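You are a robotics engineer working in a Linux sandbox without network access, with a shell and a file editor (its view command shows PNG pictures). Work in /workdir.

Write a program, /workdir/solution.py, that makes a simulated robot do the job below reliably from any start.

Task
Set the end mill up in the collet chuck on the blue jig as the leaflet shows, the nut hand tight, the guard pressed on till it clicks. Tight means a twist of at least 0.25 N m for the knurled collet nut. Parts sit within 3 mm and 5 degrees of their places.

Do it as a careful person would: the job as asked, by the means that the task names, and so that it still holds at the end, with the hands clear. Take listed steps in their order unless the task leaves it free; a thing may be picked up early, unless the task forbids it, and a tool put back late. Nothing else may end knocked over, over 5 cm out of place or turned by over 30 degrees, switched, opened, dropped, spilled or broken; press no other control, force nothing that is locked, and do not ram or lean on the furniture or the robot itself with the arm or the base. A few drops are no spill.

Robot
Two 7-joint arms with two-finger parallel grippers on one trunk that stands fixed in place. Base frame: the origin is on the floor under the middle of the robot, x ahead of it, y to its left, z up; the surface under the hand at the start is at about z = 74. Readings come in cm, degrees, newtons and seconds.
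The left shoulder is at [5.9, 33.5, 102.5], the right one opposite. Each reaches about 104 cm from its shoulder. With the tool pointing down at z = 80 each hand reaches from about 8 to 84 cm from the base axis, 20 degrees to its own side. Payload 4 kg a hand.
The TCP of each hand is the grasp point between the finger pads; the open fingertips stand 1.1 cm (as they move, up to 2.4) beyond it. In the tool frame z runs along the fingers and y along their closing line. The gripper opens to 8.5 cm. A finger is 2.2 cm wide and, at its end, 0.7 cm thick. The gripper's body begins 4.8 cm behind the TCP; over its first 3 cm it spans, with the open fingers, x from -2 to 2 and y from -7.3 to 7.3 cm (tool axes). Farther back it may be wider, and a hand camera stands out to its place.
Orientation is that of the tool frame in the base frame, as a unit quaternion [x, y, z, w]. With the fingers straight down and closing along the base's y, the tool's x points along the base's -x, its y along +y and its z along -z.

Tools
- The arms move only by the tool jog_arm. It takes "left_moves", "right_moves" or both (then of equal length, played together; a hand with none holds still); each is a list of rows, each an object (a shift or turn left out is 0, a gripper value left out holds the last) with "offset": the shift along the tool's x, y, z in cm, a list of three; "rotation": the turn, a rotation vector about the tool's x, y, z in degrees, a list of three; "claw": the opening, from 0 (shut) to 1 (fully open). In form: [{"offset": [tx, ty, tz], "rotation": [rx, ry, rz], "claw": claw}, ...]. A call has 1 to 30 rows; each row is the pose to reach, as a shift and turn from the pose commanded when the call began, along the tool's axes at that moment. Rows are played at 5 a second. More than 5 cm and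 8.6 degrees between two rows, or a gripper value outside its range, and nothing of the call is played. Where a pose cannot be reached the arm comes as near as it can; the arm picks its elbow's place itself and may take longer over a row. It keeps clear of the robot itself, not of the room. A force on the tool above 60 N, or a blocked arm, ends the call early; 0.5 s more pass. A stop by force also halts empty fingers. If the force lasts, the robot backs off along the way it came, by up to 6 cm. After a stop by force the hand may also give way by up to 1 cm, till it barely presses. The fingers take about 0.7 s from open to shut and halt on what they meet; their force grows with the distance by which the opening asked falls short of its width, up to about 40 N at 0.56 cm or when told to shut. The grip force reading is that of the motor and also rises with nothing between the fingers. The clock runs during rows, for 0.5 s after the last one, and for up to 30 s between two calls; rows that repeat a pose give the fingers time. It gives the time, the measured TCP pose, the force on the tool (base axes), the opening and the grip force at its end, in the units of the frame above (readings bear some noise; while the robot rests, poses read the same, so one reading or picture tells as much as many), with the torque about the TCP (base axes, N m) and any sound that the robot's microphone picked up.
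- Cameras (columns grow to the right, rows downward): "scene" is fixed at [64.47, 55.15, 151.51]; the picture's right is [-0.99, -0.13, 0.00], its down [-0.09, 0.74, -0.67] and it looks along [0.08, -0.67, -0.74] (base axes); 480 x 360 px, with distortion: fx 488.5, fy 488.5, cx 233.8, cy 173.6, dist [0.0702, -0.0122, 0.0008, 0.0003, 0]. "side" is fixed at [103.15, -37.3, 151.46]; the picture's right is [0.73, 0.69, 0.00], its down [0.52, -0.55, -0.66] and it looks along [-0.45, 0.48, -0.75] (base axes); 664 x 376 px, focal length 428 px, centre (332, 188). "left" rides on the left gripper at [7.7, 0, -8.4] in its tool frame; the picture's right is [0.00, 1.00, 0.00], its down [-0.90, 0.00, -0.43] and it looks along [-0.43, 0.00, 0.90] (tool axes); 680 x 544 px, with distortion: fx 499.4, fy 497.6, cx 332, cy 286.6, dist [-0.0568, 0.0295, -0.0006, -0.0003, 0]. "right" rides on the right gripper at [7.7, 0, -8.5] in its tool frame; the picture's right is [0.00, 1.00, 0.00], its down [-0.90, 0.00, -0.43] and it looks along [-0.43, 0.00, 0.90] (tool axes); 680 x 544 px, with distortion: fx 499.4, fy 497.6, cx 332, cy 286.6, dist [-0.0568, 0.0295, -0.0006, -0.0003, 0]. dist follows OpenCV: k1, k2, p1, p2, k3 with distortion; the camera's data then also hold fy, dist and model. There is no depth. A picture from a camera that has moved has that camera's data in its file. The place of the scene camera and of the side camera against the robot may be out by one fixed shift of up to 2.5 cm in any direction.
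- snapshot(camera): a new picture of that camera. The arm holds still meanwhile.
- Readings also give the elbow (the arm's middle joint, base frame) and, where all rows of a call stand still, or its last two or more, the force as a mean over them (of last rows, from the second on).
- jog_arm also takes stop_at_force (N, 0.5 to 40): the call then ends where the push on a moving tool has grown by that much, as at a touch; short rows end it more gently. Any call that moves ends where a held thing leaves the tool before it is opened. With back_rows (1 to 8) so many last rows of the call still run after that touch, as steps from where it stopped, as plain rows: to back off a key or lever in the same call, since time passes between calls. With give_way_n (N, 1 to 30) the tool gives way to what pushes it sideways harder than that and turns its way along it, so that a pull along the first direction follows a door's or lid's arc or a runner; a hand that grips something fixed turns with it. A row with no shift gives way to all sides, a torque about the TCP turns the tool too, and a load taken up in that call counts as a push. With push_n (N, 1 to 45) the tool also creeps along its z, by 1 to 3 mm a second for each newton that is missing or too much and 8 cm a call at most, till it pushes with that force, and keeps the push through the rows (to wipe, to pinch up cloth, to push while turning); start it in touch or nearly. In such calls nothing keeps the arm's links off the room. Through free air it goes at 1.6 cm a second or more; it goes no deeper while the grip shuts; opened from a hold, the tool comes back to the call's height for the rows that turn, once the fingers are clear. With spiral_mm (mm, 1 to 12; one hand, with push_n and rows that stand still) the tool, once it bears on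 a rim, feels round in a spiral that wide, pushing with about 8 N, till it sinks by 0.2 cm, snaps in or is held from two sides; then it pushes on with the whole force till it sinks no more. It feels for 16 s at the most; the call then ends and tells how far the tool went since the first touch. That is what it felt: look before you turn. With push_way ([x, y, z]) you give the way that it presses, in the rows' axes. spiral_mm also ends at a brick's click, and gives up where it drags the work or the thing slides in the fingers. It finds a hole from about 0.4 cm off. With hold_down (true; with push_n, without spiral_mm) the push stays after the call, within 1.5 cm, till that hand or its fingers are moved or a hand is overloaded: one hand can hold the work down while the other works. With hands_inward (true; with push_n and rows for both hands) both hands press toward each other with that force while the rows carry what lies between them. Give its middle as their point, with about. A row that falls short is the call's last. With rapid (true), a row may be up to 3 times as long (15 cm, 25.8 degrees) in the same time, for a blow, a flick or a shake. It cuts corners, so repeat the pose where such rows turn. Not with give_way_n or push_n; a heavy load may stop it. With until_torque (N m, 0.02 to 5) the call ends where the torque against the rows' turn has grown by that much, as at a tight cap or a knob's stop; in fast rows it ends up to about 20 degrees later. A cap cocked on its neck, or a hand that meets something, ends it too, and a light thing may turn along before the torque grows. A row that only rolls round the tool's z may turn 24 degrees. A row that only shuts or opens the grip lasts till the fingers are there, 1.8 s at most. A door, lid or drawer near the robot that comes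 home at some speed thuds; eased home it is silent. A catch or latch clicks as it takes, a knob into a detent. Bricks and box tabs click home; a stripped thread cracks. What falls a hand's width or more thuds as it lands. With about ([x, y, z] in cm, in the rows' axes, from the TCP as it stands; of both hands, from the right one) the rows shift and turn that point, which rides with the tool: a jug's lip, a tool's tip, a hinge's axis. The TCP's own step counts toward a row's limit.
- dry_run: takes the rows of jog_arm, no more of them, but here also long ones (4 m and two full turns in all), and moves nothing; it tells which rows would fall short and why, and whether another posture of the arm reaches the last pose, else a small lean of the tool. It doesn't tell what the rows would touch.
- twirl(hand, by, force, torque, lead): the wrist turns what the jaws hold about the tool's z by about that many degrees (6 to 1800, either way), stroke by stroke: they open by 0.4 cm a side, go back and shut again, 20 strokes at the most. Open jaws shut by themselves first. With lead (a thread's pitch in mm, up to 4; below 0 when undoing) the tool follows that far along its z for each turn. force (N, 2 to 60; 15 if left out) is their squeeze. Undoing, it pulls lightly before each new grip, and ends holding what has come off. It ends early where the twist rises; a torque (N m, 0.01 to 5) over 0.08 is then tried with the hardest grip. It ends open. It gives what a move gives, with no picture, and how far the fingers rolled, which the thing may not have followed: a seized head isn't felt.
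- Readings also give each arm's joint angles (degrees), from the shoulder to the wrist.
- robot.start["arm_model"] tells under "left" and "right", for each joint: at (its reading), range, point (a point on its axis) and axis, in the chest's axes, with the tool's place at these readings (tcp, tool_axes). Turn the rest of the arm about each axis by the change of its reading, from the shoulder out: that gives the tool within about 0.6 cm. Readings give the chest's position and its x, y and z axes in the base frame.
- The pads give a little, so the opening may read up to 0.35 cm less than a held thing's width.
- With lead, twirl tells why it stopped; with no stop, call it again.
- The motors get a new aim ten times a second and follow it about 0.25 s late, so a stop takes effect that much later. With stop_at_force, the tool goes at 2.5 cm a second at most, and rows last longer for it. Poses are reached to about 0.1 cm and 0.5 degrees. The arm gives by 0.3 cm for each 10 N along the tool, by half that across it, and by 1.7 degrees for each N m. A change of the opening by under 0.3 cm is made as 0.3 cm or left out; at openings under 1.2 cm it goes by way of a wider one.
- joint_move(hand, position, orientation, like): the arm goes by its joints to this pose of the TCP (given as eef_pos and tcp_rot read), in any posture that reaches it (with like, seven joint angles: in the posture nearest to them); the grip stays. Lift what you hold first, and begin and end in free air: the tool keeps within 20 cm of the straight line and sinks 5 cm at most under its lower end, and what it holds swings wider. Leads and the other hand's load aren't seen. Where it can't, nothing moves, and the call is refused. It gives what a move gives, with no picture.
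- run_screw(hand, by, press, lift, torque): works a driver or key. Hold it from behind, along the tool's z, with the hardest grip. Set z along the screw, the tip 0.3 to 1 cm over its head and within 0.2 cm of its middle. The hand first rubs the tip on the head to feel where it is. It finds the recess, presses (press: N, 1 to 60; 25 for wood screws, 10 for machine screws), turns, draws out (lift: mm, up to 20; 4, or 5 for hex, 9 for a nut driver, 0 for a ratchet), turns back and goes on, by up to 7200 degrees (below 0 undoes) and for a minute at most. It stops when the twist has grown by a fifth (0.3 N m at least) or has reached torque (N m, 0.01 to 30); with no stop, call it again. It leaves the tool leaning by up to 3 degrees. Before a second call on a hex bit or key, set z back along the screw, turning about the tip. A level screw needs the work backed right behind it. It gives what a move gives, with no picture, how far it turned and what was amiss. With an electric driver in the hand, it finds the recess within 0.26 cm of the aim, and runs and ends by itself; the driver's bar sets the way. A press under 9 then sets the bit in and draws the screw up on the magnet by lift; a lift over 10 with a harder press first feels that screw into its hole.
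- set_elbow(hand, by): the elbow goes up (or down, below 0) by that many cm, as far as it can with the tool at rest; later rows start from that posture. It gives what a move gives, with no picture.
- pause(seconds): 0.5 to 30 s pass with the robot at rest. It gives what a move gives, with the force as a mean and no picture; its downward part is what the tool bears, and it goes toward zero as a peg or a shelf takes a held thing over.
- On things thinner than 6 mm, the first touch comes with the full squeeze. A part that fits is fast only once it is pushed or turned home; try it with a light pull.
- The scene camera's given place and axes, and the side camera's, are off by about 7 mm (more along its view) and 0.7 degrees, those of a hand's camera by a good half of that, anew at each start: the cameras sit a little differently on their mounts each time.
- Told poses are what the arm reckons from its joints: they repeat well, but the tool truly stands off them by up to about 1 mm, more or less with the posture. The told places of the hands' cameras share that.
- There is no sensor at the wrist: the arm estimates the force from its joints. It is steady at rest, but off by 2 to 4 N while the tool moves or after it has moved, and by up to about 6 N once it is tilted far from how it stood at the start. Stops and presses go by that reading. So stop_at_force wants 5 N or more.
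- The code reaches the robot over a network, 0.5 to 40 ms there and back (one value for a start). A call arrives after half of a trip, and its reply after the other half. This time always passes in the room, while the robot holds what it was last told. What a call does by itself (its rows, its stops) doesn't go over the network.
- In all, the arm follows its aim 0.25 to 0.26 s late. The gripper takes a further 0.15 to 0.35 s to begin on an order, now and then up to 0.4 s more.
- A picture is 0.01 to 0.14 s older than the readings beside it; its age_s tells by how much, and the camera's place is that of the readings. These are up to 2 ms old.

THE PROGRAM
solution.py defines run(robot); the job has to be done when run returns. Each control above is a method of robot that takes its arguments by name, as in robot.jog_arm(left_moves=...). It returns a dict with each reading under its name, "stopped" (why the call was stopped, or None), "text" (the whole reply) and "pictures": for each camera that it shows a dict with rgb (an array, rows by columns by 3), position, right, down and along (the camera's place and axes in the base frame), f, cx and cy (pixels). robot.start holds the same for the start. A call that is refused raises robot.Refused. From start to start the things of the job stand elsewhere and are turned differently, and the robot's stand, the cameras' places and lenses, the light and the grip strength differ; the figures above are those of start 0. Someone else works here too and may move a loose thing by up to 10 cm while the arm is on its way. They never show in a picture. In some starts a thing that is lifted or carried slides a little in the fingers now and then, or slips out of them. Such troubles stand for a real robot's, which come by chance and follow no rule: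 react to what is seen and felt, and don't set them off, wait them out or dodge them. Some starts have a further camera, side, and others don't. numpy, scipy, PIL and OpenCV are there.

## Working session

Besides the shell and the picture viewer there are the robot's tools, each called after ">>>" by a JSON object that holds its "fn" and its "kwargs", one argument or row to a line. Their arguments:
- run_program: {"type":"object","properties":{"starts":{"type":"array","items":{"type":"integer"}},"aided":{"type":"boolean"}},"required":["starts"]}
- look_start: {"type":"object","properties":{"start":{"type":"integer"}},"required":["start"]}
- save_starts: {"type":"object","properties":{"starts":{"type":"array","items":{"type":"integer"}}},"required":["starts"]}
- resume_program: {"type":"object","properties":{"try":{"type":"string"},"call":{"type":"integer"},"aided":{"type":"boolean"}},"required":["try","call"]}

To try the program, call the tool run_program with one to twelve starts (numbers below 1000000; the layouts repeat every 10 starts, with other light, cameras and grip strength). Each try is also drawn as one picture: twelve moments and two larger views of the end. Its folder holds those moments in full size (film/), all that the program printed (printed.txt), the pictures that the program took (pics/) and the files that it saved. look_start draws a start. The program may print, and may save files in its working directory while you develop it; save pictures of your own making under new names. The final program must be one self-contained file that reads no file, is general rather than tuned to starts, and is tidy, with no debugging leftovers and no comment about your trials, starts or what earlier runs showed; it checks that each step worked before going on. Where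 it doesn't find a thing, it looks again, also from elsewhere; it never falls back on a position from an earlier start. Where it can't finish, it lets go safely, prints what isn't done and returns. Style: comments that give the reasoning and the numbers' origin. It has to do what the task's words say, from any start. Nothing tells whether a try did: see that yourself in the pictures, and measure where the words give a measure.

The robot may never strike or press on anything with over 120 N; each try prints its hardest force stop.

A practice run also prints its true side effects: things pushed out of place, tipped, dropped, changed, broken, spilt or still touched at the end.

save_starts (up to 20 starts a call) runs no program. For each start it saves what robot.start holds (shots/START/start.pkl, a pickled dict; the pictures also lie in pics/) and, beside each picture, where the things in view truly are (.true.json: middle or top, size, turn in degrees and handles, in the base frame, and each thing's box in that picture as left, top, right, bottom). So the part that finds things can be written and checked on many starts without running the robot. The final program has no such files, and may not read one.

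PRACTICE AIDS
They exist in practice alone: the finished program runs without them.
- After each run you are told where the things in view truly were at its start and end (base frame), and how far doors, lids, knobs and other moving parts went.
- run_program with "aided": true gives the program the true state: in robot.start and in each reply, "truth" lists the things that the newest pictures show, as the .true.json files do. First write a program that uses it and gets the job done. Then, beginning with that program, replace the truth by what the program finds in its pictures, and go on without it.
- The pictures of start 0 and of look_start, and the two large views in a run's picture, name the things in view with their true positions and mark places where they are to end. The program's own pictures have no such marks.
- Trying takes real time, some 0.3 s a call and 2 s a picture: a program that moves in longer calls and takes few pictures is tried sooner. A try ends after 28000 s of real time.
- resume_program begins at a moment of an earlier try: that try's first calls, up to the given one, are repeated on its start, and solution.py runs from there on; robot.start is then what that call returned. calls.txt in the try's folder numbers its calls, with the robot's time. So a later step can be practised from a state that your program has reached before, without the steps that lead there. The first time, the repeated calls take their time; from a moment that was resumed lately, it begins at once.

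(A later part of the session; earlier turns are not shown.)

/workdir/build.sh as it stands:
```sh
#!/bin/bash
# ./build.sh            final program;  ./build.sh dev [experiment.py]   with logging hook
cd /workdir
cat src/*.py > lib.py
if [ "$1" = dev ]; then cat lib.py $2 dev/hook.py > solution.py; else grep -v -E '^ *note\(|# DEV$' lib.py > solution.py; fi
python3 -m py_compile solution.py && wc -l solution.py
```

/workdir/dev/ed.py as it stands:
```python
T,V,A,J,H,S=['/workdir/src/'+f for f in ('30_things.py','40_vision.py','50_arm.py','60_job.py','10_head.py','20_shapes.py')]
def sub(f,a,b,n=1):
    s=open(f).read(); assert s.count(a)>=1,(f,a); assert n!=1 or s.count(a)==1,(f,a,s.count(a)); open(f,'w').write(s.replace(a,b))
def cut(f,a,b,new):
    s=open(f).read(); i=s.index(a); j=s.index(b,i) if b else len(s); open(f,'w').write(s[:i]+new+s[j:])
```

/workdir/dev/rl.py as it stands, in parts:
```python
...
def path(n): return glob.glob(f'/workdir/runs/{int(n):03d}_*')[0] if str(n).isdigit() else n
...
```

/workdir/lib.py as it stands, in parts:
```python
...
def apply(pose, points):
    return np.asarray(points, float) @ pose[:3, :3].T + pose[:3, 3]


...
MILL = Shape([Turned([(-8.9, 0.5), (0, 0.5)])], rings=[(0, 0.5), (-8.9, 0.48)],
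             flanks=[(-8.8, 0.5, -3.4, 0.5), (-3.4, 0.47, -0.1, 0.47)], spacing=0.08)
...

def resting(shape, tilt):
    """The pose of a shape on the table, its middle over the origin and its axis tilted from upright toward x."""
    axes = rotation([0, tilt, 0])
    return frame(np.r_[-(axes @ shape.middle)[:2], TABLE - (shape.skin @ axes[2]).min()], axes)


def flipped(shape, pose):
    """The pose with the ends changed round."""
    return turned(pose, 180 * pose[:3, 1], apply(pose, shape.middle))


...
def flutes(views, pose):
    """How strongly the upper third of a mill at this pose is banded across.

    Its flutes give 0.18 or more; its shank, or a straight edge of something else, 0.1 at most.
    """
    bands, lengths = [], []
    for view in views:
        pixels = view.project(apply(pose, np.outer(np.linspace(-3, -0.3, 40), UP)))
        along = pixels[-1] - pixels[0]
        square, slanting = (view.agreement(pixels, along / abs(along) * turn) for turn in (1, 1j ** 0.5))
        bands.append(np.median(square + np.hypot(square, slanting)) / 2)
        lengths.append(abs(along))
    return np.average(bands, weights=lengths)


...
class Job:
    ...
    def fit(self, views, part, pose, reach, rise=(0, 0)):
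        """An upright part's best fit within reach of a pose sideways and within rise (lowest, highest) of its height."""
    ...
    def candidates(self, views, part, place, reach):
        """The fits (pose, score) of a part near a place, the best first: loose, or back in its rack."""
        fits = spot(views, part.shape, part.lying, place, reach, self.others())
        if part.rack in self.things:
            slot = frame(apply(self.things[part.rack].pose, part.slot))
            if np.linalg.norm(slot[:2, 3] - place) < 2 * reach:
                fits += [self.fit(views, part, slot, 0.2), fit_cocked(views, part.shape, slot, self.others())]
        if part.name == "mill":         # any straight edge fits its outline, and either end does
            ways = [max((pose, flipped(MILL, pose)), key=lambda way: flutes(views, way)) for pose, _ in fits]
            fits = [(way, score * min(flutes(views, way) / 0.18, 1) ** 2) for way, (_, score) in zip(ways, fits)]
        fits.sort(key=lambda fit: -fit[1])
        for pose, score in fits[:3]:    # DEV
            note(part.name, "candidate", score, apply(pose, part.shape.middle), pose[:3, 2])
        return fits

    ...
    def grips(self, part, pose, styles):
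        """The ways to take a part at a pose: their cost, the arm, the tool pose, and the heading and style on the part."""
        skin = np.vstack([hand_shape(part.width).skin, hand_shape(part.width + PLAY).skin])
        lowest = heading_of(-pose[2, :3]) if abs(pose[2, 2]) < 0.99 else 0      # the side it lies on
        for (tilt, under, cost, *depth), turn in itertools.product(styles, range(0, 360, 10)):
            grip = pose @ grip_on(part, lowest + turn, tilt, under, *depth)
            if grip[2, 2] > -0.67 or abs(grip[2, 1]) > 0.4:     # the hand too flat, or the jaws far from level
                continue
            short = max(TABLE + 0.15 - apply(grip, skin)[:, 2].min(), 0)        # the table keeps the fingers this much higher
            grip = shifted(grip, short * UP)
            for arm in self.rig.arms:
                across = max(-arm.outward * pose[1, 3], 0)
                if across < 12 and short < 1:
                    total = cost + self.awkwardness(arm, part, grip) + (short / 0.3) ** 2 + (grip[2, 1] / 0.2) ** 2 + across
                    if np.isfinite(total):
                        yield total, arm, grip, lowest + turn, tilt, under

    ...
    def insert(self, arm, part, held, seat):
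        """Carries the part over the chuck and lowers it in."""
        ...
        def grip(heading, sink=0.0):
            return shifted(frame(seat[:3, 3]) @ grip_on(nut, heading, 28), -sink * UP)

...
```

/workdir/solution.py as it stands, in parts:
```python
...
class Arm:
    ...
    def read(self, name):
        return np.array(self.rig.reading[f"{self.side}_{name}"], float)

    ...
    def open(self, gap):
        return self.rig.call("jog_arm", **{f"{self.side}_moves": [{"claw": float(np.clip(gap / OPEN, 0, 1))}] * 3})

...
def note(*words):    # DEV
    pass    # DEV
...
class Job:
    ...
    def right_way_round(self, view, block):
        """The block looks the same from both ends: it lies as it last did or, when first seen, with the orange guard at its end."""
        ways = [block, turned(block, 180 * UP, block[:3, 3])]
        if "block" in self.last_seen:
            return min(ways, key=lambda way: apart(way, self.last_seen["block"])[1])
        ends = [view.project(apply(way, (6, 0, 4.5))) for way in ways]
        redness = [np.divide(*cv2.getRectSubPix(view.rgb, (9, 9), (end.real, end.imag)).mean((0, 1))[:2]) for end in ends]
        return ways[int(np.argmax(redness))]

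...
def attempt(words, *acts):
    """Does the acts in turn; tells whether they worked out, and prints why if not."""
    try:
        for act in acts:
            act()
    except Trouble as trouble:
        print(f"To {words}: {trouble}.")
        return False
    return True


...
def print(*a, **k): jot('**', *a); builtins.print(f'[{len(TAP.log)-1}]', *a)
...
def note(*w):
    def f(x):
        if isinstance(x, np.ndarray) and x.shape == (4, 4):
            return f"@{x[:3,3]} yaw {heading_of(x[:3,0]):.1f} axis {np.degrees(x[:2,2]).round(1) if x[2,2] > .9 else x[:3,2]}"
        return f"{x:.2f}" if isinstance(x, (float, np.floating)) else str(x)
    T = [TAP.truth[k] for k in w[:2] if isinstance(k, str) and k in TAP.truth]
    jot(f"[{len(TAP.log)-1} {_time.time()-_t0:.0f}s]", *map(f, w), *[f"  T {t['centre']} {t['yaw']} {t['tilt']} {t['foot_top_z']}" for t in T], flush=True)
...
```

```bash
cd /workdir && cat > /tmp/e.py <<'EOF'
import sys; sys.path.insert(0,'dev')
from ed import *
sub(J,'''        if part.name == "mill":         # any straight edge fits its outline, and either end does
            ways = [max((pose, flipped(MILL, pose)), key=lambda way: flutes(views, way)) for pose, _ in fits]
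            fits = [(way, score * min(flutes(views, way) / 0.18, 1) ** 2) for way, (_, score) in zip(ways, fits)]
        fits.sort(key=lambda fit: -fit[1])
''','''        fits = distinct(part.shape, fits)
        if part.name == "mill":         # any straight edge fits its outline, and either end does
            ways = [max((pose, flipped(MILL, pose)), key=lambda way: flutes(views, way)) for pose, _ in fits]
            fits = [(way, score * min(flutes(views, way) / 0.14, 1) ** 2) for way, (_, score) in zip(ways, fits)]
            fits.sort(key=lambda fit: -fit[1])
''')
sub(V,'''def resting(shape, tilt):''','''def distinct(shape, fits):
    """The fits, the best first, without those that only echo a better one close by."""
    kept = []
    for pose, score in sorted(fits, key=lambda fit: -fit[1]):
        middle = apply(pose, shape.middle)
        if all(np.linalg.norm(middle - apply(other, shape.middle)) > 0.7 * shape.radius for other, _ in kept):
            kept.append((pose, score))
    return kept


def resting(shape, tilt):''')
sub(V,"Its flutes give 0.18 or more; its shank, or a straight edge of something else, 0.1 at most.","Its flutes give about 0.35, and 0.1 in a blurred picture; its shank or a straight edge about 0.03.")
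sub(J,"            if grip[2, 2] > -0.67 or abs(grip[2, 1]) > 0.4:     # the hand too flat, or the jaws far from level\n",
"            # The hand must not be too flat, nor the jaws so far from level that one passes over the part.\n            if grip[2, 2] > -0.67 or abs(grip[2, 1]) > 0.11 * part.width:\n")
sub(J,"across < 12 and short < 1:","across < 12 and short < 1.2:")
EOF
python3 /tmp/e.py && ./build.sh dev; cat /tmp/l1.py; cat dev/hook.py
```

```text
1682 solution.py
from dv import *
ims=[]
cases=[(19,0,(54,64,68)),(19,1,(90,100,104)),(19,2,(123,133,137)),(19,3,(163,173,178)),(21,1,(60,71,77)),(21,4,(101,112,118)),(21,4,(101,104,109)),(21,2,(143,154,160))]
for n,k,idx in cases:
    L,jig=calc(n); part=PARTS[k]; V=[mk(L,i) for i in idx]; t=time.time()
    st=pickle.load(open(path(n)+'/states.pkl','rb'))[idx[0]][1] if n>19 else dict(jig=jig,stand=frame((74.9,21.15,74),rotation([0,0,29.1])),block=frame((69.25,-17.6,73.95),rotation([0,0,-82.8])))
    st['nut']=frame((59.6,-6.45,76.6))
    if n==19 and k<2: st['mill']=frame((69.3,-17.55,83.3))
    if n==19: st['guard']=frame((70.0,-23.5,79))
    O=[Body(getattr(lib,kk.upper()),p) for kk,p in st.items() if kk!=part.name]
    c=np.array(truth(L,idx[0])[part.name]['centre']); print(n,part.name,c,truth(L,idx[0])[part.name]['tilt'])
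    F=spot(V[:2],part.shape,76 if k==0 else 90,c[:2]+(3,-2),10,O); print('  t',round(time.time()-t,1))
    for p,s in F[:4]: print('   ',apply(p,part.shape.middle),p[:3,2],round(s,2))
    F=spot(V,part.shape,76 if k==0 else 90,apply(F[0][0],part.shape.middle)[:2],2,O); print('  t',round(time.time()-t,1))
    for p,s in F[:3]: print('   =>',apply(p,part.shape.middle),p[:3,2],round(s,2),round(scores(V,Body(part.shape,flipped(part.shape,p)),O)[0],2),np.round([flutes(V,p),flutes(V,flipped(part.shape,p))],1) if k==2 else '')

# ---- development hook (not part of the final program)
import pickle, traceback
np.set_printoptions(suppress=True, precision=2, linewidth=200)
import builtins
_NOTES = open('notes.txt', 'w')
def jot(*a, **k): builtins.print(*a, file=_NOTES, flush=True)
def print(*a, **k): jot('**', *a); builtins.print(f'[{len(TAP.log)-1}]', *a)
class Tap:
    def __init__(s, robot):
        s._r = robot; s.Refused = robot.Refused; s.start = robot.start; s.log = [('start', {}, robot.start)]; s.truth = {}; s.states = {}
        s._t(robot.start)
    def _t(s, rep):
        T = rep.get('truth')
        if T:
            for t in (T['things'] if isinstance(T, dict) else T): s.truth[t['name'].split()[-1]] = t
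    def __getattr__(s, name):
        def f(**kw):
            try: rep = getattr(s._r, name)(**kw)
            except s.Refused as e:
                s.log.append((name, kw, {'refused': str(e)})); jot('   >> REFUSED', name, e); raise
            s.log.append((name, kw, rep)); s._t(rep); s.states[len(s.log)-1] = state()
            extra = [l.split('; the commanded')[0] for l in rep['text'].split('\n') if l and not l.startswith(('left_', 'right_', 'time_s', 'chest', 'left joints', 'right joints', 'stops so far'))]
            if extra and name != 'snapshot': jot('   >>', len(s.log) - 1, extra)
            return rep
        return f
    def save(s):
        out = []
        for n, kw, rep in s.log:
            rep = dict(rep)
            if n == 'snapshot' or n == 'start':
                rep['pictures'] = {k: dict(v, rgb=cv2.imencode('.png', np.asarray(v['rgb']))[1]) for k, v in rep['pictures'].items()}
            out.append((n, kw, rep))
        pickle.dump(out, open('log.pkl', 'wb')); pickle.dump(s.states, open('states.pkl', 'wb'))
import time as _time
_t0 = _time.time()
def note(*w):
    def f(x):
        if isinstance(x, np.ndarray) and x.shape == (4, 4):
            return f"@{x[:3,3]} yaw {heading_of(x[:3,0]):.1f} axis {np.degrees(x[:2,2]).round(1) if x[2,2] > .9 else x[:3,2]}"
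        return f"{x:.2f}" if isinstance(x, (float, np.floating)) else str(x)
    T = [TAP.truth[k] for k in w[:2] if isinstance(k, str) and k in TAP.truth]
    jot(f"[{len(TAP.log)-1} {_time.time()-_t0:.0f}s]", *map(f, w), *[f"  T {t['centre']} {t['yaw']} {t['tilt']} {t['foot_top_z']}" for t in T], flush=True)
JOB = None
_init = Job.__init__
def _new(self, robot):
    global JOB
    _init(self, robot); JOB = self
    if globals().get('RESUME'): restore(self, *RESUME)
Job.__init__ = _new
def state():
    if JOB is None: return None
    d = {k: (v.copy() if hasattr(v, 'copy') else v) for k, v in JOB.__dict__.items() if k not in ('rig', 'things', 'load') and not callable(v)}
    return d, {k: b.pose for k, b in JOB.things.items()}, [a.mount for a in JOB.rig.arms]
def restore(job, n, call):
    import glob
    d, things, mounts = pickle.load(open(f'/workdir/runs/{n}/states.pkl', 'rb'))[call]
    job.__dict__.update(d); job.things = {k: Body(globals()[k.upper()], p) for k, p in things.items()}
    for a, m in zip(job.rig.arms, mounts): a.mount = m
_run = run
def run(robot):
    global TAP
    if 'arm_model' not in robot.start: robot.start['arm_model'] = pickle.load(open('/workdir/shots/0/start.pkl', 'rb'))['arm_model']
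    TAP = Tap(robot)
    if 'left_eef_pos' not in robot.start: TAP.start = dict(robot.pause(seconds=0.5), arm_model=robot.start['arm_model'])
    try: _run(TAP)
    finally: TAP.save()
```

```bash
cd /workdir && cat > /tmp/e.py <<'EOF'
import sys; sys.path.insert(0,'dev')
from ed import *
sub(J,'''    except Trouble as trouble:
        print(f"To {words}: {trouble}.")
''','''    except (Trouble, ValueError, LookupError) as trouble:       # a fit to a picture that shows nothing fails so
        note("" if isinstance(trouble, Trouble) else __import__("traceback").format_exc())
        print(f"To {words}: {trouble}.")
''')
EOF
python3 /tmp/e.py; ./build.sh; cat > dev/lint.py <<'EOF'
import ast,sys,collections
src=open('/workdir/solution.py').read(); t=ast.parse(src)
names=collections.Counter(n.id for n in ast.walk(t) if isinstance(n,ast.Name) and isinstance(n.ctx,ast.Load))
attrs=collections.Counter(n.attr for n in ast.walk(t) if isinstance(n,ast.Attribute) and isinstance(n.ctx,ast.Load))
for n in ast.walk(t):
    if isinstance(n,(ast.Import,ast.ImportFrom)):
        for a in n.names:
            if not names[(a.asname or a.name)]: print('unused import',a.name)
    if isinstance(n,(ast.FunctionDef,ast.ClassDef)) and not names[n.name] and not attrs[n.name] and not n.name.startswith('__'): print('unused def',n.name)
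    if isinstance(n,ast.FunctionDef):
        st={m.id for m in ast.walk(n) if isinstance(m,ast.Name) and isinstance(m.ctx,ast.Store)}|{a.arg for a in n.args.args}
        ld={m.id for m in ast.walk(n) if isinstance(m,ast.Name) and isinstance(m.ctx,ast.Load)}
        for v in st-ld-{'_','self'}: print('unused var',n.name,v)
    if isinstance(n,ast.Attribute) and isinstance(n.ctx,ast.Store) and not attrs[n.attr]: print('unused attr',n.attr)
for n in t.body:
    if isinstance(n,ast.Assign):
        for m in ast.walk(n.targets[0]):
            if isinstance(m,ast.Name) and not names[m.id]: print('unused global',m.id)
for i,l in enumerate(src.split('\n')):
    if len(l)>130: print('long',i+1,len(l))
print(len(src.split('\n')),'lines')
EOF
python3 dev/lint.py; grep -n -i -E 'note|DEV|start [0-9]|trial|run [0-9]' solution.py
```

```text
1595 solution.py
unused def run
long 1066 132
1596 lines
1055:        """Notes the racks and the nut where they show in a view, and the jig if it is not known yet."""
1078:        """Notes where a thing stands; the parts in a rack go with it."""
1475:        """Looks for the part in the chuck from two sides, notes it if it is there, and tells whether it sits right."""
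```

```bash
cd /workdir && cat > /tmp/e.py <<'EOF'
import sys; sys.path.insert(0,'dev')
from ed import *
sub(J,'"""The block looks the same from both ends: it lies as it last did or, when first seen, with the orange guard at its end."""','"""The block looks the same from both ends: it lies as it last did or, at first, with the orange guard at its end."""')
EOF
python3 /tmp/e.py; ./build.sh; mkdir -p kept; cp solution.py kept/v1.py
```

```text
1595 solution.py
```

>>> {"fn": "run_program", "kwargs": {
  "starts": [24,25,26,27,28,29,30,31,32,33],
  "aided": false
}}

```text
start 24: the program ran to its end; ended at 622 s after 272 calls; force stops 0; side effects: none; picture: runs/031_start24/film.png
truly, at the start (base frame, cm): taper holder middle [71.7, 22.3, 81.8], turned -89.0 degrees; collet middle [70.7, -13.5, 77.3], turned -98.0 degrees; long end mill middle [69.9, -19.4, 78.8], turned -98.0 degrees; knurled collet nut middle [62.1, -22.7, 75.3], turned -81.0 degrees; tip guard middle [69.1, -25.4, 77.2], turned -98.0 degrees; holder stand middle [71.7, 22.3, 78.4], turned -124.0 degrees
truly, at the end (base frame, cm): taper holder middle [73.0, 2.0, 81.8], turned -89.0 degrees; collet middle [73.0, 2.0, 87.1], turned -125.0 degrees; long end mill middle [73.0, 2.0, 89.6], turned -96.0 degrees; knurled collet nut middle [73.0, 2.0, 88.1], turned -37.0 degrees; tip guard middle [73.0, 2.0, 92.7], turned -108.0 degrees; holder stand middle [71.7, 22.3, 78.4], turned -124.0 degrees; collet block middle [69.8, -19.4, 75.3], turned -98.0 degrees
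Done.

start 25: the program ran to its end; ended at 599 s after 248 calls; force stops 0; side effects: none; picture: runs/031_start25/film.png
truly, at the start (base frame, cm): taper holder middle [60.3, 9.2, 81.8], turned -76.0 degrees; collet middle [71.1, -17.0, 77.3], turned -60.0 degrees; long end mill middle [74.1, -22.2, 78.8], turned -60.0 degrees; knurled collet nut middle [60.9, -13.2, 75.3], turned -106.0 degrees; tip guard middle [77.1, -27.4, 77.2], turned -60.0 degrees; holder stand middle [60.3, 9.2, 78.4], turned -111.0 degrees; collet block middle [74.1, -22.2, 75.3], turned -60.0 degrees
truly, at the end (base frame, cm): taper holder middle [73.0, 2.0, 81.8], turned -91.0 degrees; collet middle [73.0, 2.0, 87.1], turned -1.0 degrees; long end mill middle [73.0, 2.0, 89.6], turned -50.0 degrees; knurled collet nut middle [73.0, 2.0, 88.1], turned -79.0 degrees; tip guard middle [73.0, 2.0, 92.7], turned -50.0 degrees; holder stand middle [60.2, 9.4, 78.4], turned -111.0 degrees; collet block middle [74.0, -22.2, 75.3], turned -60.0 degrees
Done.

start 26: the program ran to its end; ended at 622 s after 257 calls; force stops 0; side effects: none; picture: runs/031_start26/film.png
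truly, at the start (base frame, cm): taper holder middle [59.8, 10.0, 81.8], turned -61.0 degrees; collet middle [71.9, -20.1, 77.3], turned -87.0 degrees; long end mill middle [72.2, -26.1, 78.8], turned -87.0 degrees; knurled collet nut middle [63.5, -18.1, 75.3], turned -114.0 degrees; tip guard middle [72.5, -32.1, 77.2], turned -87.0 degrees; holder stand middle [59.8, 10.0, 78.4], turned -96.0 degrees; collet block middle [72.2, -26.1, 75.3], turned -87.0 degrees
truly, at the end (base frame, cm): taper holder middle [73.0, 2.0, 81.8], turned -90.0 degrees; collet middle [73.0, 2.1, 87.1], turned 0.0 degrees; long end mill middle [73.0, 2.1, 89.6], turned -77.0 degrees; knurled collet nut middle [73.0, 2.0, 88.1], turned -81.0 degrees; tip guard middle [73.0, 2.1, 92.8], turned -78.0 degrees; collet block middle [72.1, -26.0, 75.3], turned -87.0 degrees; holder stand middle [59.7, 10.1, 78.4], turned -96.0 degrees; leaflet middle [89.1, 14.4, 87.3], turned -74.0 degrees
Done.

start 27: the program ran to its end; ended at 888 s after 346 calls; force stops 0; side effects: none; picture: runs/031_start27/film.png
truly, at the start (base frame, cm): taper holder middle [68.9, 16.4, 81.8], turned -74.0 degrees; collet middle [69.4, -20.4, 77.3], turned -64.0 degrees; long end mill middle [72.1, -25.8, 78.8], turned -64.0 degrees; knurled collet nut middle [68.1, -11.4, 75.3], turned -129.0 degrees; tip guard middle [74.7, -31.2, 77.2], turned -64.0 degrees; collet block middle [72.1, -25.8, 75.3], turned -64.0 degrees; holder stand middle [68.9, 16.4, 78.4], turned -109.0 degrees
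truly, at the end (base frame, cm): taper holder middle [73.0, 1.9, 81.8], turned -88.0 degrees; collet middle [73.0, 2.0, 87.1], turned 26.0 degrees; long end mill middle [73.1, 2.0, 89.6], turned -51.0 degrees; knurled collet nut middle [73.0, 1.9, 88.1], turned -160.0 degrees; tip guard middle [73.1, 2.0, 92.8], turned -54.0 degrees; holder stand middle [68.7, 16.3, 78.4], turned -109.0 degrees; collet block middle [72.0, -25.8, 75.3], turned -63.0 degrees
To put the collet in place: the collet slipped out of the fingers.
To put the nut in place: the nut slipped out of the fingers.
To put the nut in place: the nut slipped out of the fingers.
Done.

start 28: the program ran to its end; ended at 702 s after 274 calls; force stops 0; side effects: none; picture: runs/031_start28/film.png
truly, at the start (base frame, cm): taper holder middle [63.8, 19.0, 81.8], turned -46.0 degrees; collet middle [71.0, -13.8, 77.3], turned -98.0 degrees; long end mill middle [70.1, -19.7, 78.8], turned -98.0 degrees; knurled collet nut middle [56.5, -14.6, 75.3], turned -81.0 degrees; tip guard middle [69.3, -25.7, 77.2], turned -98.0 degrees; collet block middle [70.1, -19.7, 75.3], turned -98.0 degrees; holder stand middle [63.8, 19.0, 78.4], turned -81.0 degrees
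truly, at the end (base frame, cm): taper holder middle [73.0, 2.0, 81.8], turned -88.0 degrees; collet middle [73.1, 2.0, 87.1], turned -119.0 degrees; long end mill middle [73.1, 2.0, 89.6], turned -95.0 degrees; knurled collet nut middle [73.0, 2.0, 88.1], turned -58.0 degrees; tip guard middle [73.0, 2.0, 92.8], turned -98.0 degrees; holder stand middle [63.6, 19.3, 78.4], turned -81.0 degrees; collet block middle [70.0, -19.7, 75.3], turned -98.0 degrees
To put the holder in place: the holder slipped out of the fingers.
Done.

start 29: the program ran to its end; ended at 638 s after 264 calls; force stops 0; side effects: none; picture: runs/031_start29/film.png
truly, at the start (base frame, cm): taper holder middle [60.8, 16.1, 81.8], turned -77.0 degrees; collet middle [73.4, -14.5, 77.3], turned -106.0 degrees; long end mill middle [71.8, -20.3, 78.8], turned -106.0 degrees; knurled collet nut middle [56.0, -6.5, 75.3], turned -89.0 degrees; tip guard middle [70.2, -26.1, 77.2], turned -106.0 degrees; holder stand middle [60.8, 16.1, 78.4], turned -112.0 degrees
truly, at the end (base frame, cm): taper holder middle [73.0, 2.0, 81.8], turned -91.0 degrees; collet middle [73.0, 1.9, 87.1], turned -110.0 degrees; long end mill middle [73.0, 1.9, 89.6], turned -101.0 degrees; knurled collet nut middle [73.0, 2.0, 88.1], turned -75.0 degrees; tip guard middle [73.0, 1.9, 92.7], turned -106.0 degrees; holder stand middle [60.7, 16.2, 78.4], turned -111.0 degrees; collet block middle [71.7, -20.3, 75.3], turned -105.0 degrees
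Done.

start 30: the program ran to its end; ended at 1134 s after 419 calls; force stops 0; side effects: none; picture: runs/031_start30/film.png
truly, at the start (base frame, cm): taper holder middle [74.9, 21.2, 81.8], turned -26.0 degrees; collet middle [68.7, -11.5, 77.3], turned -83.0 degrees; long end mill middle [69.5, -17.4, 78.8], turned -83.0 degrees; knurled collet nut middle [59.6, -6.4, 75.3], turned -118.0 degrees; tip guard middle [70.2, -23.4, 77.2], turned -83.0 degrees; collet block middle [69.5, -17.4, 75.3], turned -83.0 degrees; holder stand middle [74.9, 21.2, 78.4], turned -61.0 degrees
truly, at the end (base frame, cm): taper holder middle [73.0, 2.0, 81.8], turned -89.0 degrees; collet middle [73.0, 2.0, 87.1], turned -4.0 degrees; long end mill middle [73.0, 2.1, 89.6], turned -60.0 degrees; knurled collet nut middle [73.0, 2.0, 88.1], turned -99.0 degrees; tip guard middle [73.0, 2.1, 92.7], turned -83.0 degrees; collet block middle [69.4, -17.5, 75.3], turned -83.0 degrees; holder stand middle [74.8, 21.2, 78.4], turned -61.0 degrees
To put the mill in place: the mill slipped out of the fingers.
To put the mill in place: the mill slipped out of the fingers.
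To put the mill in place: the mill slipped out of the fingers.
To put the nut in place: the nut slipped out of the fingers.
Done.

start 31: the program ran to its end; ended at 614 s after 254 calls; force stops 0; side effects: none; picture: runs/031_start31/film.png
truly, at the start (base frame, cm): taper holder middle [73.4, 25.1, 81.8], turned -70.0 degrees; collet middle [69.5, -16.3, 77.3], turned -78.0 degrees; long end mill middle [70.7, -22.2, 78.8], turned -78.0 degrees; knurled collet nut middle [57.8, -5.0, 75.3], turned -102.0 degrees; tip guard middle [71.9, -28.1, 77.2], turned -78.0 degrees; collet block middle [70.7, -22.2, 75.3], turned -78.0 degrees; holder stand middle [73.4, 25.1, 78.4], turned -105.0 degrees
truly, at the end (base frame, cm): taper holder middle [73.0, 1.9, 81.8], turned -90.0 degrees; collet middle [73.0, 2.0, 87.1], turned -1.0 degrees; long end mill middle [73.0, 2.0, 89.6], turned -78.0 degrees; knurled collet nut middle [73.0, 1.9, 88.1], turned -77.0 degrees; tip guard middle [73.0, 2.0, 92.7], turned -68.0 degrees; holder stand middle [73.3, 25.2, 78.4], turned -105.0 degrees; collet block middle [70.8, -22.3, 75.3], turned -78.0 degrees; leaflet middle [96.0, 15.3, 87.3], turned -96.0 degrees
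Done.

start 32: the program ran to its end; ended at 935 s after 342 calls; force stops 0; side effects: none; picture: runs/031_start32/film.png
truly, at the start (base frame, cm): taper holder middle [61.9, 11.6, 81.8], turned -78.0 degrees; collet middle [73.5, -10.9, 77.3], turned -96.0 degrees; long end mill middle [72.9, -16.9, 78.8], turned -96.0 degrees; knurled collet nut middle [65.1, -18.5, 75.3], turned -63.0 degrees; tip guard middle [72.4, -22.9, 77.2], turned -96.0 degrees; holder stand middle [61.9, 11.6, 78.4], turned -113.0 degrees
truly, at the end (base frame, cm): taper holder middle [73.0, 2.0, 81.8], turned -90.0 degrees; collet middle [73.1, 2.0, 87.1], turned -59.0 degrees; long end mill middle [73.1, 2.0, 89.6], turned 41.0 degrees; knurled collet nut middle [73.0, 2.0, 88.1], turned -13.0 degrees; tip guard middle [73.1, 2.0, 92.7], turned -91.0 degrees; holder stand middle [61.8, 11.6, 78.4], turned -113.0 degrees; collet block middle [72.9, -16.9, 75.3], turned -95.0 degrees
To put the collet in place: the collet slipped out of the fingers.
To put the mill in place: the mill slipped out of the fingers.
To put the mill in place: the mill slipped out of the fingers.
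Done.

start 33: the program ran to its end; ended at 626 s after 263 calls; force stops 0; side effects: none; picture: runs/031_start33/film.png
truly, at the start (base frame, cm): taper holder middle [59.3, 8.9, 81.8], turned -52.0 degrees; collet middle [75.5, -14.8, 77.3], turned -99.0 degrees; long end mill middle [74.6, -20.7, 78.8], turned -99.0 degrees; knurled collet nut middle [65.1, -7.9, 75.3], turned -117.0 degrees; tip guard middle [73.6, -26.6, 77.2], turned -99.0 degrees; holder stand middle [59.3, 8.9, 78.4], turned -87.0 degrees
truly, at the end (base frame, cm): taper holder middle [73.0, 2.0, 81.8], turned -89.0 degrees; collet middle [73.0, 2.0, 87.1], turned -104.0 degrees; long end mill middle [73.0, 2.0, 89.6], turned -95.0 degrees; knurled collet nut middle [73.0, 2.0, 88.1], turned -130.0 degrees; tip guard middle [73.0, 2.0, 92.7], turned -99.0 degrees; holder stand middle [59.2, 9.1, 78.4], turned -87.0 degrees; collet block middle [74.4, -20.7, 75.3], turned -99.0 degrees
Done.
```

View /workdir/runs/031_start30/film.png

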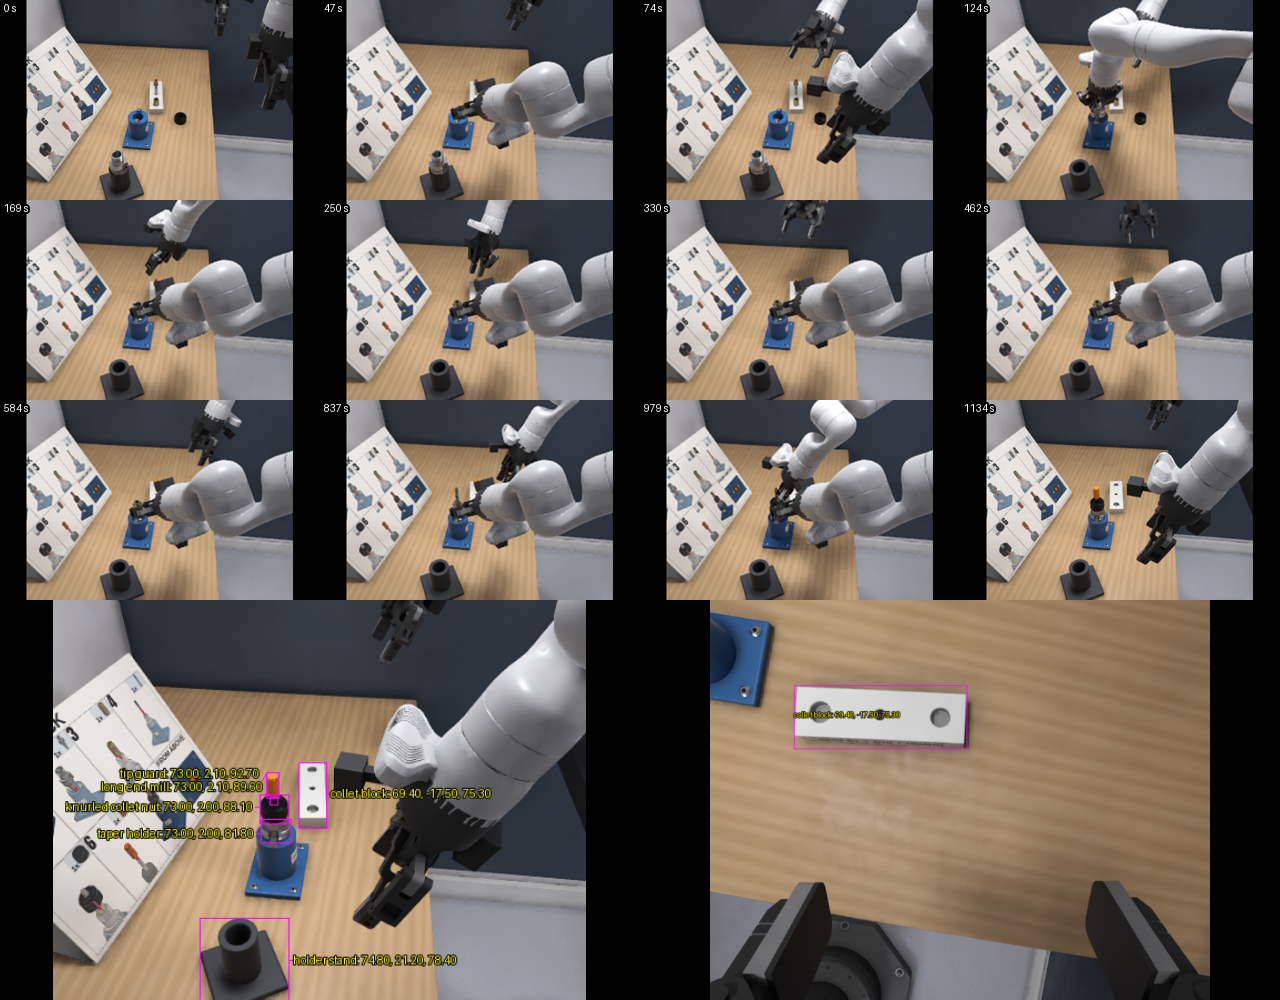

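```bash
cd /workdir; ls runs/031_start30 runs/031_start30/film; tail -60 runs/031_start30/calls.txt | cut -c1-220; cat runs/031_start30/printed.txt
```

```text
runs/031_start30:
calls.txt
film
film.png
pics
printed.txt
solution.py

runs/031_start30/film:
00_0s.png
01_47s.png
02_74s.png
03_124s.png
04_169s.png
05_250s.png
06_330s.png
07_462s.png
08_584s.png
09_837s.png
10_979s.png
11_1134s.png
359 1010.5 s jog_arm
360 1012.0 s jog_arm
361 1015.3 s jog_arm
362 1017.3 s jog_arm
363 1019.4 s jog_arm
364 1020.9 s jog_arm
365 1022.8 s jog_arm
366 1024.5 s jog_arm
367 1025.7 s jog_arm
368 1027.2 s jog_arm
369 1028.2 s jog_arm
370 1029.7 s jog_arm
371 1031.1 s jog_arm
372 1032.6 s jog_arm
373 1034.1 s jog_arm
374 1036.3 s jog_arm
375 1041.0 s joint_move
376 1042.1 s jog_arm
377 1043.7 s jog_arm
378 1043.7 s snapshot
379 1043.8 s snapshot
380 1056.0 s joint_move
381 1059.8 s joint_move
382 1060.7 s jog_arm
383 1060.7 s snapshot
384 1068.7 s jog_arm
385 1072.5 s jog_arm
386 1072.5 s snapshot
387 1073.4 s jog_arm
388 1075.5 s jog_arm
389 1077.2 s jog_arm
390 1079.7 s jog_arm
391 1082.0 s jog_arm
392 1082.0 s snapshot
393 1082.1 s snapshot
394 1084.5 s jog_arm
395 1086.8 s jog_arm
396 1088.7 s jog_arm
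397 1090.2 s jog_arm
398 1091.7 s jog_arm
399 1094.3 s joint_move
400 1099.5 s joint_move
401 1101.7 s jog_arm
402 1101.7 s snapshot
403 1101.8 s snapshot
404 1102.9 s jog_arm
405 1107.5 s joint_move
406 1108.2 s jog_arm
407 1110.1 s jog_arm
408 1110.8 s jog_arm
409 1114.8 s jog_arm
410 1115.7 s jog_arm
411 1116.8 s jog_arm
412 1121.3 s joint_move
413 1122.2 s jog_arm
414 1124.1 s jog_arm
415 1124.1 s snapshot
416 1124.2 s snapshot
417 1129.3 s joint_move
418 1134.0 s joint_move
To put the mill in place: the mill slipped out of the fingers.
To put the mill in place: the mill slipped out of the fingers.
To put the mill in place: the mill slipped out of the fingers.
To put the nut in place: the nut slipped out of the fingers.
Done.
```

```bash
cd /workdir && cat > dev/strokes.py <<'EOF'
import sys,glob,itertools
for r in sorted(glob.glob(sys.argv[1])):
    c=[l.split()[-1] for l in open(r+'/calls.txt')]
    n=max(len(list(g)) for k,g in itertools.groupby(c) if k=='jog_arm')
    print(r,'strokes about',(n-3)//4)
EOF
python3 dev/strokes.py 'runs/031*'; ./build.sh dev
```

```text
runs/031_start24 strokes about 15
runs/031_start25 strokes about 15
runs/031_start26 strokes about 15
runs/031_start27 strokes about 15
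runs/031_start28 strokes about 15
runs/031_start29 strokes about 15
runs/031_start30 strokes about 15
runs/031_start31 strokes about 16
runs/031_start32 strokes about 15
runs/031_start33 strokes about 15
1683 solution.py
```

>>> {"fn": "run_program", "kwargs": {
  "starts": [34,35,36,37,38,39,40,41,42,43,44,45],
  "aided": true
}}

```text
start 34: the program ran to its end; ended at 600 s after 254 calls; force stops 0; side effects: none; picture: runs/032_start34/film.png
truly, at the start (base frame, cm): taper holder middle [71.7, 22.3, 81.8], turned -89.0 degrees; collet middle [70.7, -13.5, 77.3], turned -98.0 degrees; long end mill middle [69.9, -19.4, 78.8], turned -98.0 degrees; knurled collet nut middle [62.1, -22.7, 75.3], turned -81.0 degrees; tip guard middle [69.1, -25.4, 77.2], turned -98.0 degrees; collet block middle [69.9, -19.4, 75.3], turned -98.0 degrees; holder stand middle [71.7, 22.3, 78.4], turned -124.0 degrees
truly, at the end (base frame, cm): taper holder middle [73.0, 2.0, 81.8], turned -90.0 degrees; collet middle [73.0, 2.0, 87.1], turned -121.0 degrees; long end mill middle [73.0, 2.0, 89.6], turned -98.0 degrees; knurled collet nut middle [73.0, 2.0, 88.1], turned -40.0 degrees; tip guard middle [73.0, 2.0, 92.7], turned -107.0 degrees; holder stand middle [71.7, 22.3, 78.4], turned -124.0 degrees; collet block middle [69.8, -19.4, 75.3], turned -97.0 degrees
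[254] Done.

start 35: the program ran to its end; ended at 907 s after 339 calls; force stops 0; side effects: none; picture: runs/032_start35/film.png
truly, at the start (base frame, cm): taper holder middle [60.3, 9.2, 81.8], turned -76.0 degrees; collet middle [71.1, -17.0, 77.3], turned -60.0 degrees; long end mill middle [74.1, -22.2, 78.8], turned -60.0 degrees; knurled collet nut middle [60.9, -13.2, 75.3], turned -106.0 degrees; tip guard middle [77.1, -27.4, 77.2], turned -60.0 degrees; holder stand middle [60.3, 9.2, 78.4], turned -111.0 degrees
truly, at the end (base frame, cm): taper holder middle [73.0, 2.0, 81.8], turned -89.0 degrees; collet middle [73.0, 2.0, 87.1], turned 17.0 degrees; long end mill middle [73.0, 2.0, 89.6], turned -49.0 degrees; knurled collet nut middle [73.0, 2.0, 88.1], turned -78.0 degrees; tip guard middle [73.0, 2.0, 92.7], turned 157.0 degrees; holder stand middle [60.1, 9.2, 78.4], turned -111.0 degrees; collet block middle [74.0, -22.2, 75.3], turned -60.0 degrees
[225] To put the guard in place: the guard slipped out of the fingers.
[339] Done.

start 36: the program ran to its end; ended at 609 s after 245 calls; force stops 0; side effects: none; picture: runs/032_start36/film.png
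truly, at the start (base frame, cm): taper holder middle [59.8, 10.0, 81.8], turned -61.0 degrees; collet middle [71.9, -20.1, 77.3], turned -87.0 degrees; long end mill middle [72.2, -26.1, 78.8], turned -87.0 degrees; knurled collet nut middle [63.5, -18.1, 75.3], turned -114.0 degrees; tip guard middle [72.5, -32.1, 77.2], turned -87.0 degrees; holder stand middle [59.8, 10.0, 78.4], turned -96.0 degrees; collet block middle [72.2, -26.1, 75.3], turned -87.0 degrees
truly, at the end (base frame, cm): taper holder middle [73.0, 1.9, 81.8], turned -88.0 degrees; collet middle [73.0, 2.0, 87.1], turned 3.0 degrees; long end mill middle [73.1, 2.0, 89.6], turned -77.0 degrees; knurled collet nut middle [73.0, 1.9, 88.1], turned -88.0 degrees; tip guard middle [73.1, 2.0, 92.7], turned -77.0 degrees; collet block middle [72.2, -26.1, 75.3], turned -87.0 degrees; holder stand middle [59.7, 10.1, 78.4], turned -96.0 degrees; leaflet middle [89.1, 14.4, 87.3], turned -74.0 degrees
[245] Done.

start 37: the program ran to its end; ended at 612 s after 252 calls; force stops 0; side effects: none; picture: runs/032_start37/film.png
truly, at the start (base frame, cm): taper holder middle [68.9, 16.4, 81.8], turned -74.0 degrees; collet middle [69.4, -20.4, 77.3], turned -64.0 degrees; long end mill middle [72.1, -25.8, 78.8], turned -64.0 degrees; knurled collet nut middle [68.1, -11.4, 75.3], turned -129.0 degrees; tip guard middle [74.7, -31.2, 77.2], turned -64.0 degrees; holder stand middle [68.9, 16.4, 78.4], turned -109.0 degrees
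truly, at the end (base frame, cm): taper holder middle [73.0, 2.0, 81.8], turned -88.0 degrees; collet middle [73.0, 2.0, 87.1], turned 24.0 degrees; long end mill middle [73.0, 2.1, 89.6], turned -42.0 degrees; knurled collet nut middle [73.0, 2.0, 88.1], turned -150.0 degrees; tip guard middle [73.0, 2.1, 92.8], turned -53.0 degrees; holder stand middle [68.8, 16.4, 78.4], turned -109.0 degrees; collet block middle [71.9, -25.8, 75.3], turned -64.0 degrees
[252] Done.

start 38: the program ran to its end; ended at 613 s after 251 calls; force stops 0; side effects: none; picture: runs/032_start38/film.png
truly, at the start (base frame, cm): taper holder middle [63.8, 19.0, 81.8], turned -46.0 degrees; collet middle [71.0, -13.8, 77.3], turned -98.0 degrees; long end mill middle [70.1, -19.7, 78.8], turned -98.0 degrees; knurled collet nut middle [56.5, -14.6, 75.3], turned -81.0 degrees; tip guard middle [69.3, -25.7, 77.2], turned -98.0 degrees; holder stand middle [63.8, 19.0, 78.4], turned -81.0 degrees
truly, at the end (base frame, cm): taper holder middle [73.0, 2.0, 81.8], turned -91.0 degrees; collet middle [72.9, 2.0, 87.1], turned -122.0 degrees; long end mill middle [73.0, 2.0, 89.6], turned -99.0 degrees; knurled collet nut middle [73.0, 2.0, 88.1], turned -45.0 degrees; tip guard middle [73.0, 2.0, 92.7], turned -98.0 degrees; holder stand middle [63.8, 19.1, 78.4], turned -81.0 degrees; collet block middle [70.0, -19.7, 75.3], turned -98.0 degrees
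[251] Done.

start 39: the program ran to its end; ended at 621 s after 259 calls; force stops 0; side effects: none; picture: runs/032_start39/film.png
truly, at the start (base frame, cm): taper holder middle [60.8, 16.1, 81.8], turned -77.0 degrees; collet middle [73.4, -14.5, 77.3], turned -106.0 degrees; long end mill middle [71.8, -20.3, 78.8], turned -106.0 degrees; knurled collet nut middle [56.0, -6.5, 75.3], turned -89.0 degrees; tip guard middle [70.2, -26.1, 77.2], turned -106.0 degrees; holder stand middle [60.8, 16.1, 78.4], turned -112.0 degrees; collet block middle [71.8, -20.3, 75.3], turned -106.0 degrees
truly, at the end (base frame, cm): taper holder middle [73.0, 2.0, 81.8], turned -89.0 degrees; collet middle [73.0, 2.0, 87.1], turned -119.0 degrees; long end mill middle [73.0, 2.1, 89.6], turned -106.0 degrees; knurled collet nut middle [73.0, 2.0, 88.1], turned -65.0 degrees; tip guard middle [73.0, 2.1, 92.7], turned -107.0 degrees; holder stand middle [60.7, 16.2, 78.4], turned -112.0 degrees; collet block middle [71.8, -20.3, 75.3], turned -106.0 degrees
[259] Done.

start 40: the program ran to its end; ended at 634 s after 271 calls; force stops 0; side effects: none; picture: runs/032_start40/film.png
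truly, at the start (base frame, cm): taper holder middle [74.9, 21.2, 81.8], turned -26.0 degrees; collet middle [68.7, -11.5, 77.3], turned -83.0 degrees; long end mill middle [69.5, -17.4, 78.8], turned -83.0 degrees; knurled collet nut middle [59.6, -6.4, 75.3], turned -118.0 degrees; tip guard middle [70.2, -23.4, 77.2], turned -83.0 degrees; collet block middle [69.5, -17.4, 75.3], turned -83.0 degrees; holder stand middle [74.9, 21.2, 78.4], turned -61.0 degrees
truly, at the end (base frame, cm): taper holder middle [73.0, 2.0, 81.8], turned -91.0 degrees; collet middle [73.0, 2.0, 87.1], turned -14.0 degrees; long end mill middle [73.0, 2.0, 89.6], turned -84.0 degrees; knurled collet nut middle [73.0, 2.0, 88.1], turned -93.0 degrees; tip guard middle [73.0, 2.0, 92.7], turned -84.0 degrees; collet block middle [69.4, -17.5, 75.3], turned -83.0 degrees; holder stand middle [75.0, 21.2, 78.4], turned -61.0 degrees
[271] Done.

start 41: the program ran to its end; ended at 1221 s after 465 calls; force stops 0; side effects: none; picture: runs/032_start41/film.png
truly, at the start (base frame, cm): taper holder middle [73.4, 25.2, 81.8], turned -70.0 degrees; collet middle [69.5, -16.3, 77.3], turned -78.0 degrees; long end mill middle [70.7, -22.2, 78.8], turned -78.0 degrees; knurled collet nut middle [57.8, -5.0, 75.3], turned -102.0 degrees; tip guard middle [71.9, -28.1, 77.2], turned -78.0 degrees; collet block middle [70.7, -22.2, 75.3], turned -78.0 degrees; holder stand middle [73.4, 25.2, 78.4], turned -105.0 degrees
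truly, at the end (base frame, cm): taper holder middle [73.0, 2.0, 81.8], turned -88.0 degrees; collet middle [73.0, 2.0, 87.1], turned 4.0 degrees; long end mill middle [73.1, 2.0, 89.6], turned 160.0 degrees; knurled collet nut middle [73.0, 2.0, 88.1], turned -103.0 degrees; tip guard middle [73.0, 2.0, 92.8], turned -87.0 degrees; holder stand middle [73.3, 25.2, 78.4], turned -105.0 degrees; collet block middle [70.5, -22.2, 75.3], turned -78.0 degrees; leaflet middle [96.0, 15.3, 87.3], turned -96.0 degrees
[154] To put the mill in place: the mill does not go in.
[465] Done.

start 42: the program ran to its end; ended at 624 s after 254 calls; force stops 0; side effects: none; picture: runs/032_start42/film.png
truly, at the start (base frame, cm): taper holder middle [61.9, 11.6, 81.8], turned -78.0 degrees; collet middle [73.5, -10.9, 77.3], turned -96.0 degrees; long end mill middle [72.9, -16.9, 78.8], turned -96.0 degrees; knurled collet nut middle [65.1, -18.5, 75.3], turned -63.0 degrees; tip guard middle [72.4, -22.9, 77.2], turned -96.0 degrees; holder stand middle [61.9, 11.6, 78.4], turned -113.0 degrees; collet block middle [72.9, -16.9, 75.3], turned -96.0 degrees
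truly, at the end (base frame, cm): taper holder middle [73.0, 2.0, 81.8], turned -89.0 degrees; collet middle [73.0, 2.0, 87.1], turned -112.0 degrees; long end mill middle [73.0, 2.0, 89.6], turned -96.0 degrees; knurled collet nut middle [73.0, 2.0, 88.1], turned -22.0 degrees; tip guard middle [73.0, 2.0, 92.8], turned -96.0 degrees; holder stand middle [61.8, 11.6, 78.4], turned -113.0 degrees; collet block middle [72.9, -16.9, 75.3], turned -96.0 degrees
[254] Done.

start 43: the program ran to its end; ended at 612 s after 257 calls; force stops 0; side effects: none; picture: runs/032_start43/film.png
truly, at the start (base frame, cm): taper holder middle [59.3, 8.9, 81.8], turned -52.0 degrees; collet middle [75.5, -14.8, 77.3], turned -99.0 degrees; long end mill middle [74.6, -20.7, 78.8], turned -99.0 degrees; knurled collet nut middle [65.1, -7.9, 75.3], turned -117.0 degrees; tip guard middle [73.6, -26.6, 77.2], turned -99.0 degrees; holder stand middle [59.3, 8.9, 78.4], turned -87.0 degrees
truly, at the end (base frame, cm): taper holder middle [73.0, 2.0, 81.8], turned -89.0 degrees; collet middle [73.0, 2.0, 87.1], turned -106.0 degrees; long end mill middle [73.0, 2.0, 89.6], turned -98.0 degrees; knurled collet nut middle [73.0, 2.0, 88.1], turned -134.0 degrees; tip guard middle [73.0, 2.0, 92.7], turned -100.0 degrees; holder stand middle [59.3, 8.9, 78.4], turned -87.0 degrees; collet block middle [74.6, -20.7, 75.3], turned -99.0 degrees
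[257] Done.

start 44: the program ran to its end; ended at 700 s after 307 calls; force stops 0; side effects: none; picture: runs/032_start44/film.png
truly, at the start (base frame, cm): taper holder middle [71.7, 22.3, 81.8], turned -89.0 degrees; collet middle [70.7, -13.5, 77.3], turned -98.0 degrees; long end mill middle [69.9, -19.4, 78.8], turned -98.0 degrees; knurled collet nut middle [62.1, -22.7, 75.3], turned -81.0 degrees; tip guard middle [69.1, -25.4, 77.2], turned -98.0 degrees; collet block middle [69.9, -19.4, 75.3], turned -98.0 degrees; holder stand middle [71.7, 22.3, 78.4], turned -124.0 degrees
truly, at the end (base frame, cm): taper holder middle [73.0, 2.0, 81.8], turned -90.0 degrees; collet middle [73.0, 2.0, 87.1], turned -126.0 degrees; long end mill middle [73.0, 2.0, 89.6], turned -98.0 degrees; knurled collet nut middle [73.0, 2.0, 88.1], turned -35.0 degrees; tip guard middle [73.0, 2.0, 92.7], turned -98.0 degrees; holder stand middle [71.7, 22.3, 78.4], turned -124.0 degrees; collet block middle [69.9, -19.5, 75.3], turned -98.0 degrees
[71] To put the holder in place: the holder does not sit right.
[307] Done.

start 45: the program ran to its end; ended at 709 s after 310 calls; force stops 0; side effects: none; picture: runs/032_start45/film.png
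truly, at the start (base frame, cm): taper holder middle [60.3, 9.2, 81.8], turned -76.0 degrees; collet middle [71.1, -17.0, 77.3], turned -60.0 degrees; long end mill middle [74.1, -22.2, 78.8], turned -60.0 degrees; knurled collet nut middle [60.9, -13.2, 75.3], turned -106.0 degrees; tip guard middle [77.1, -27.4, 77.2], turned -60.0 degrees; holder stand middle [60.3, 9.2, 78.4], turned -111.0 degrees
truly, at the end (base frame, cm): taper holder middle [73.0, 2.0, 81.8], turned -89.0 degrees; collet middle [73.0, 2.1, 87.1], turned 29.0 degrees; long end mill middle [73.0, 2.1, 89.6], turned -40.0 degrees; knurled collet nut middle [73.0, 2.0, 88.1], turned -55.0 degrees; tip guard middle [73.0, 2.1, 92.7], turned -52.0 degrees; holder stand middle [60.2, 9.2, 78.4], turned -111.0 degrees; collet block middle [73.9, -22.1, 75.3], turned -60.0 degrees
[78] To put the holder in place: the holder does not sit right.
[310] Done.
```

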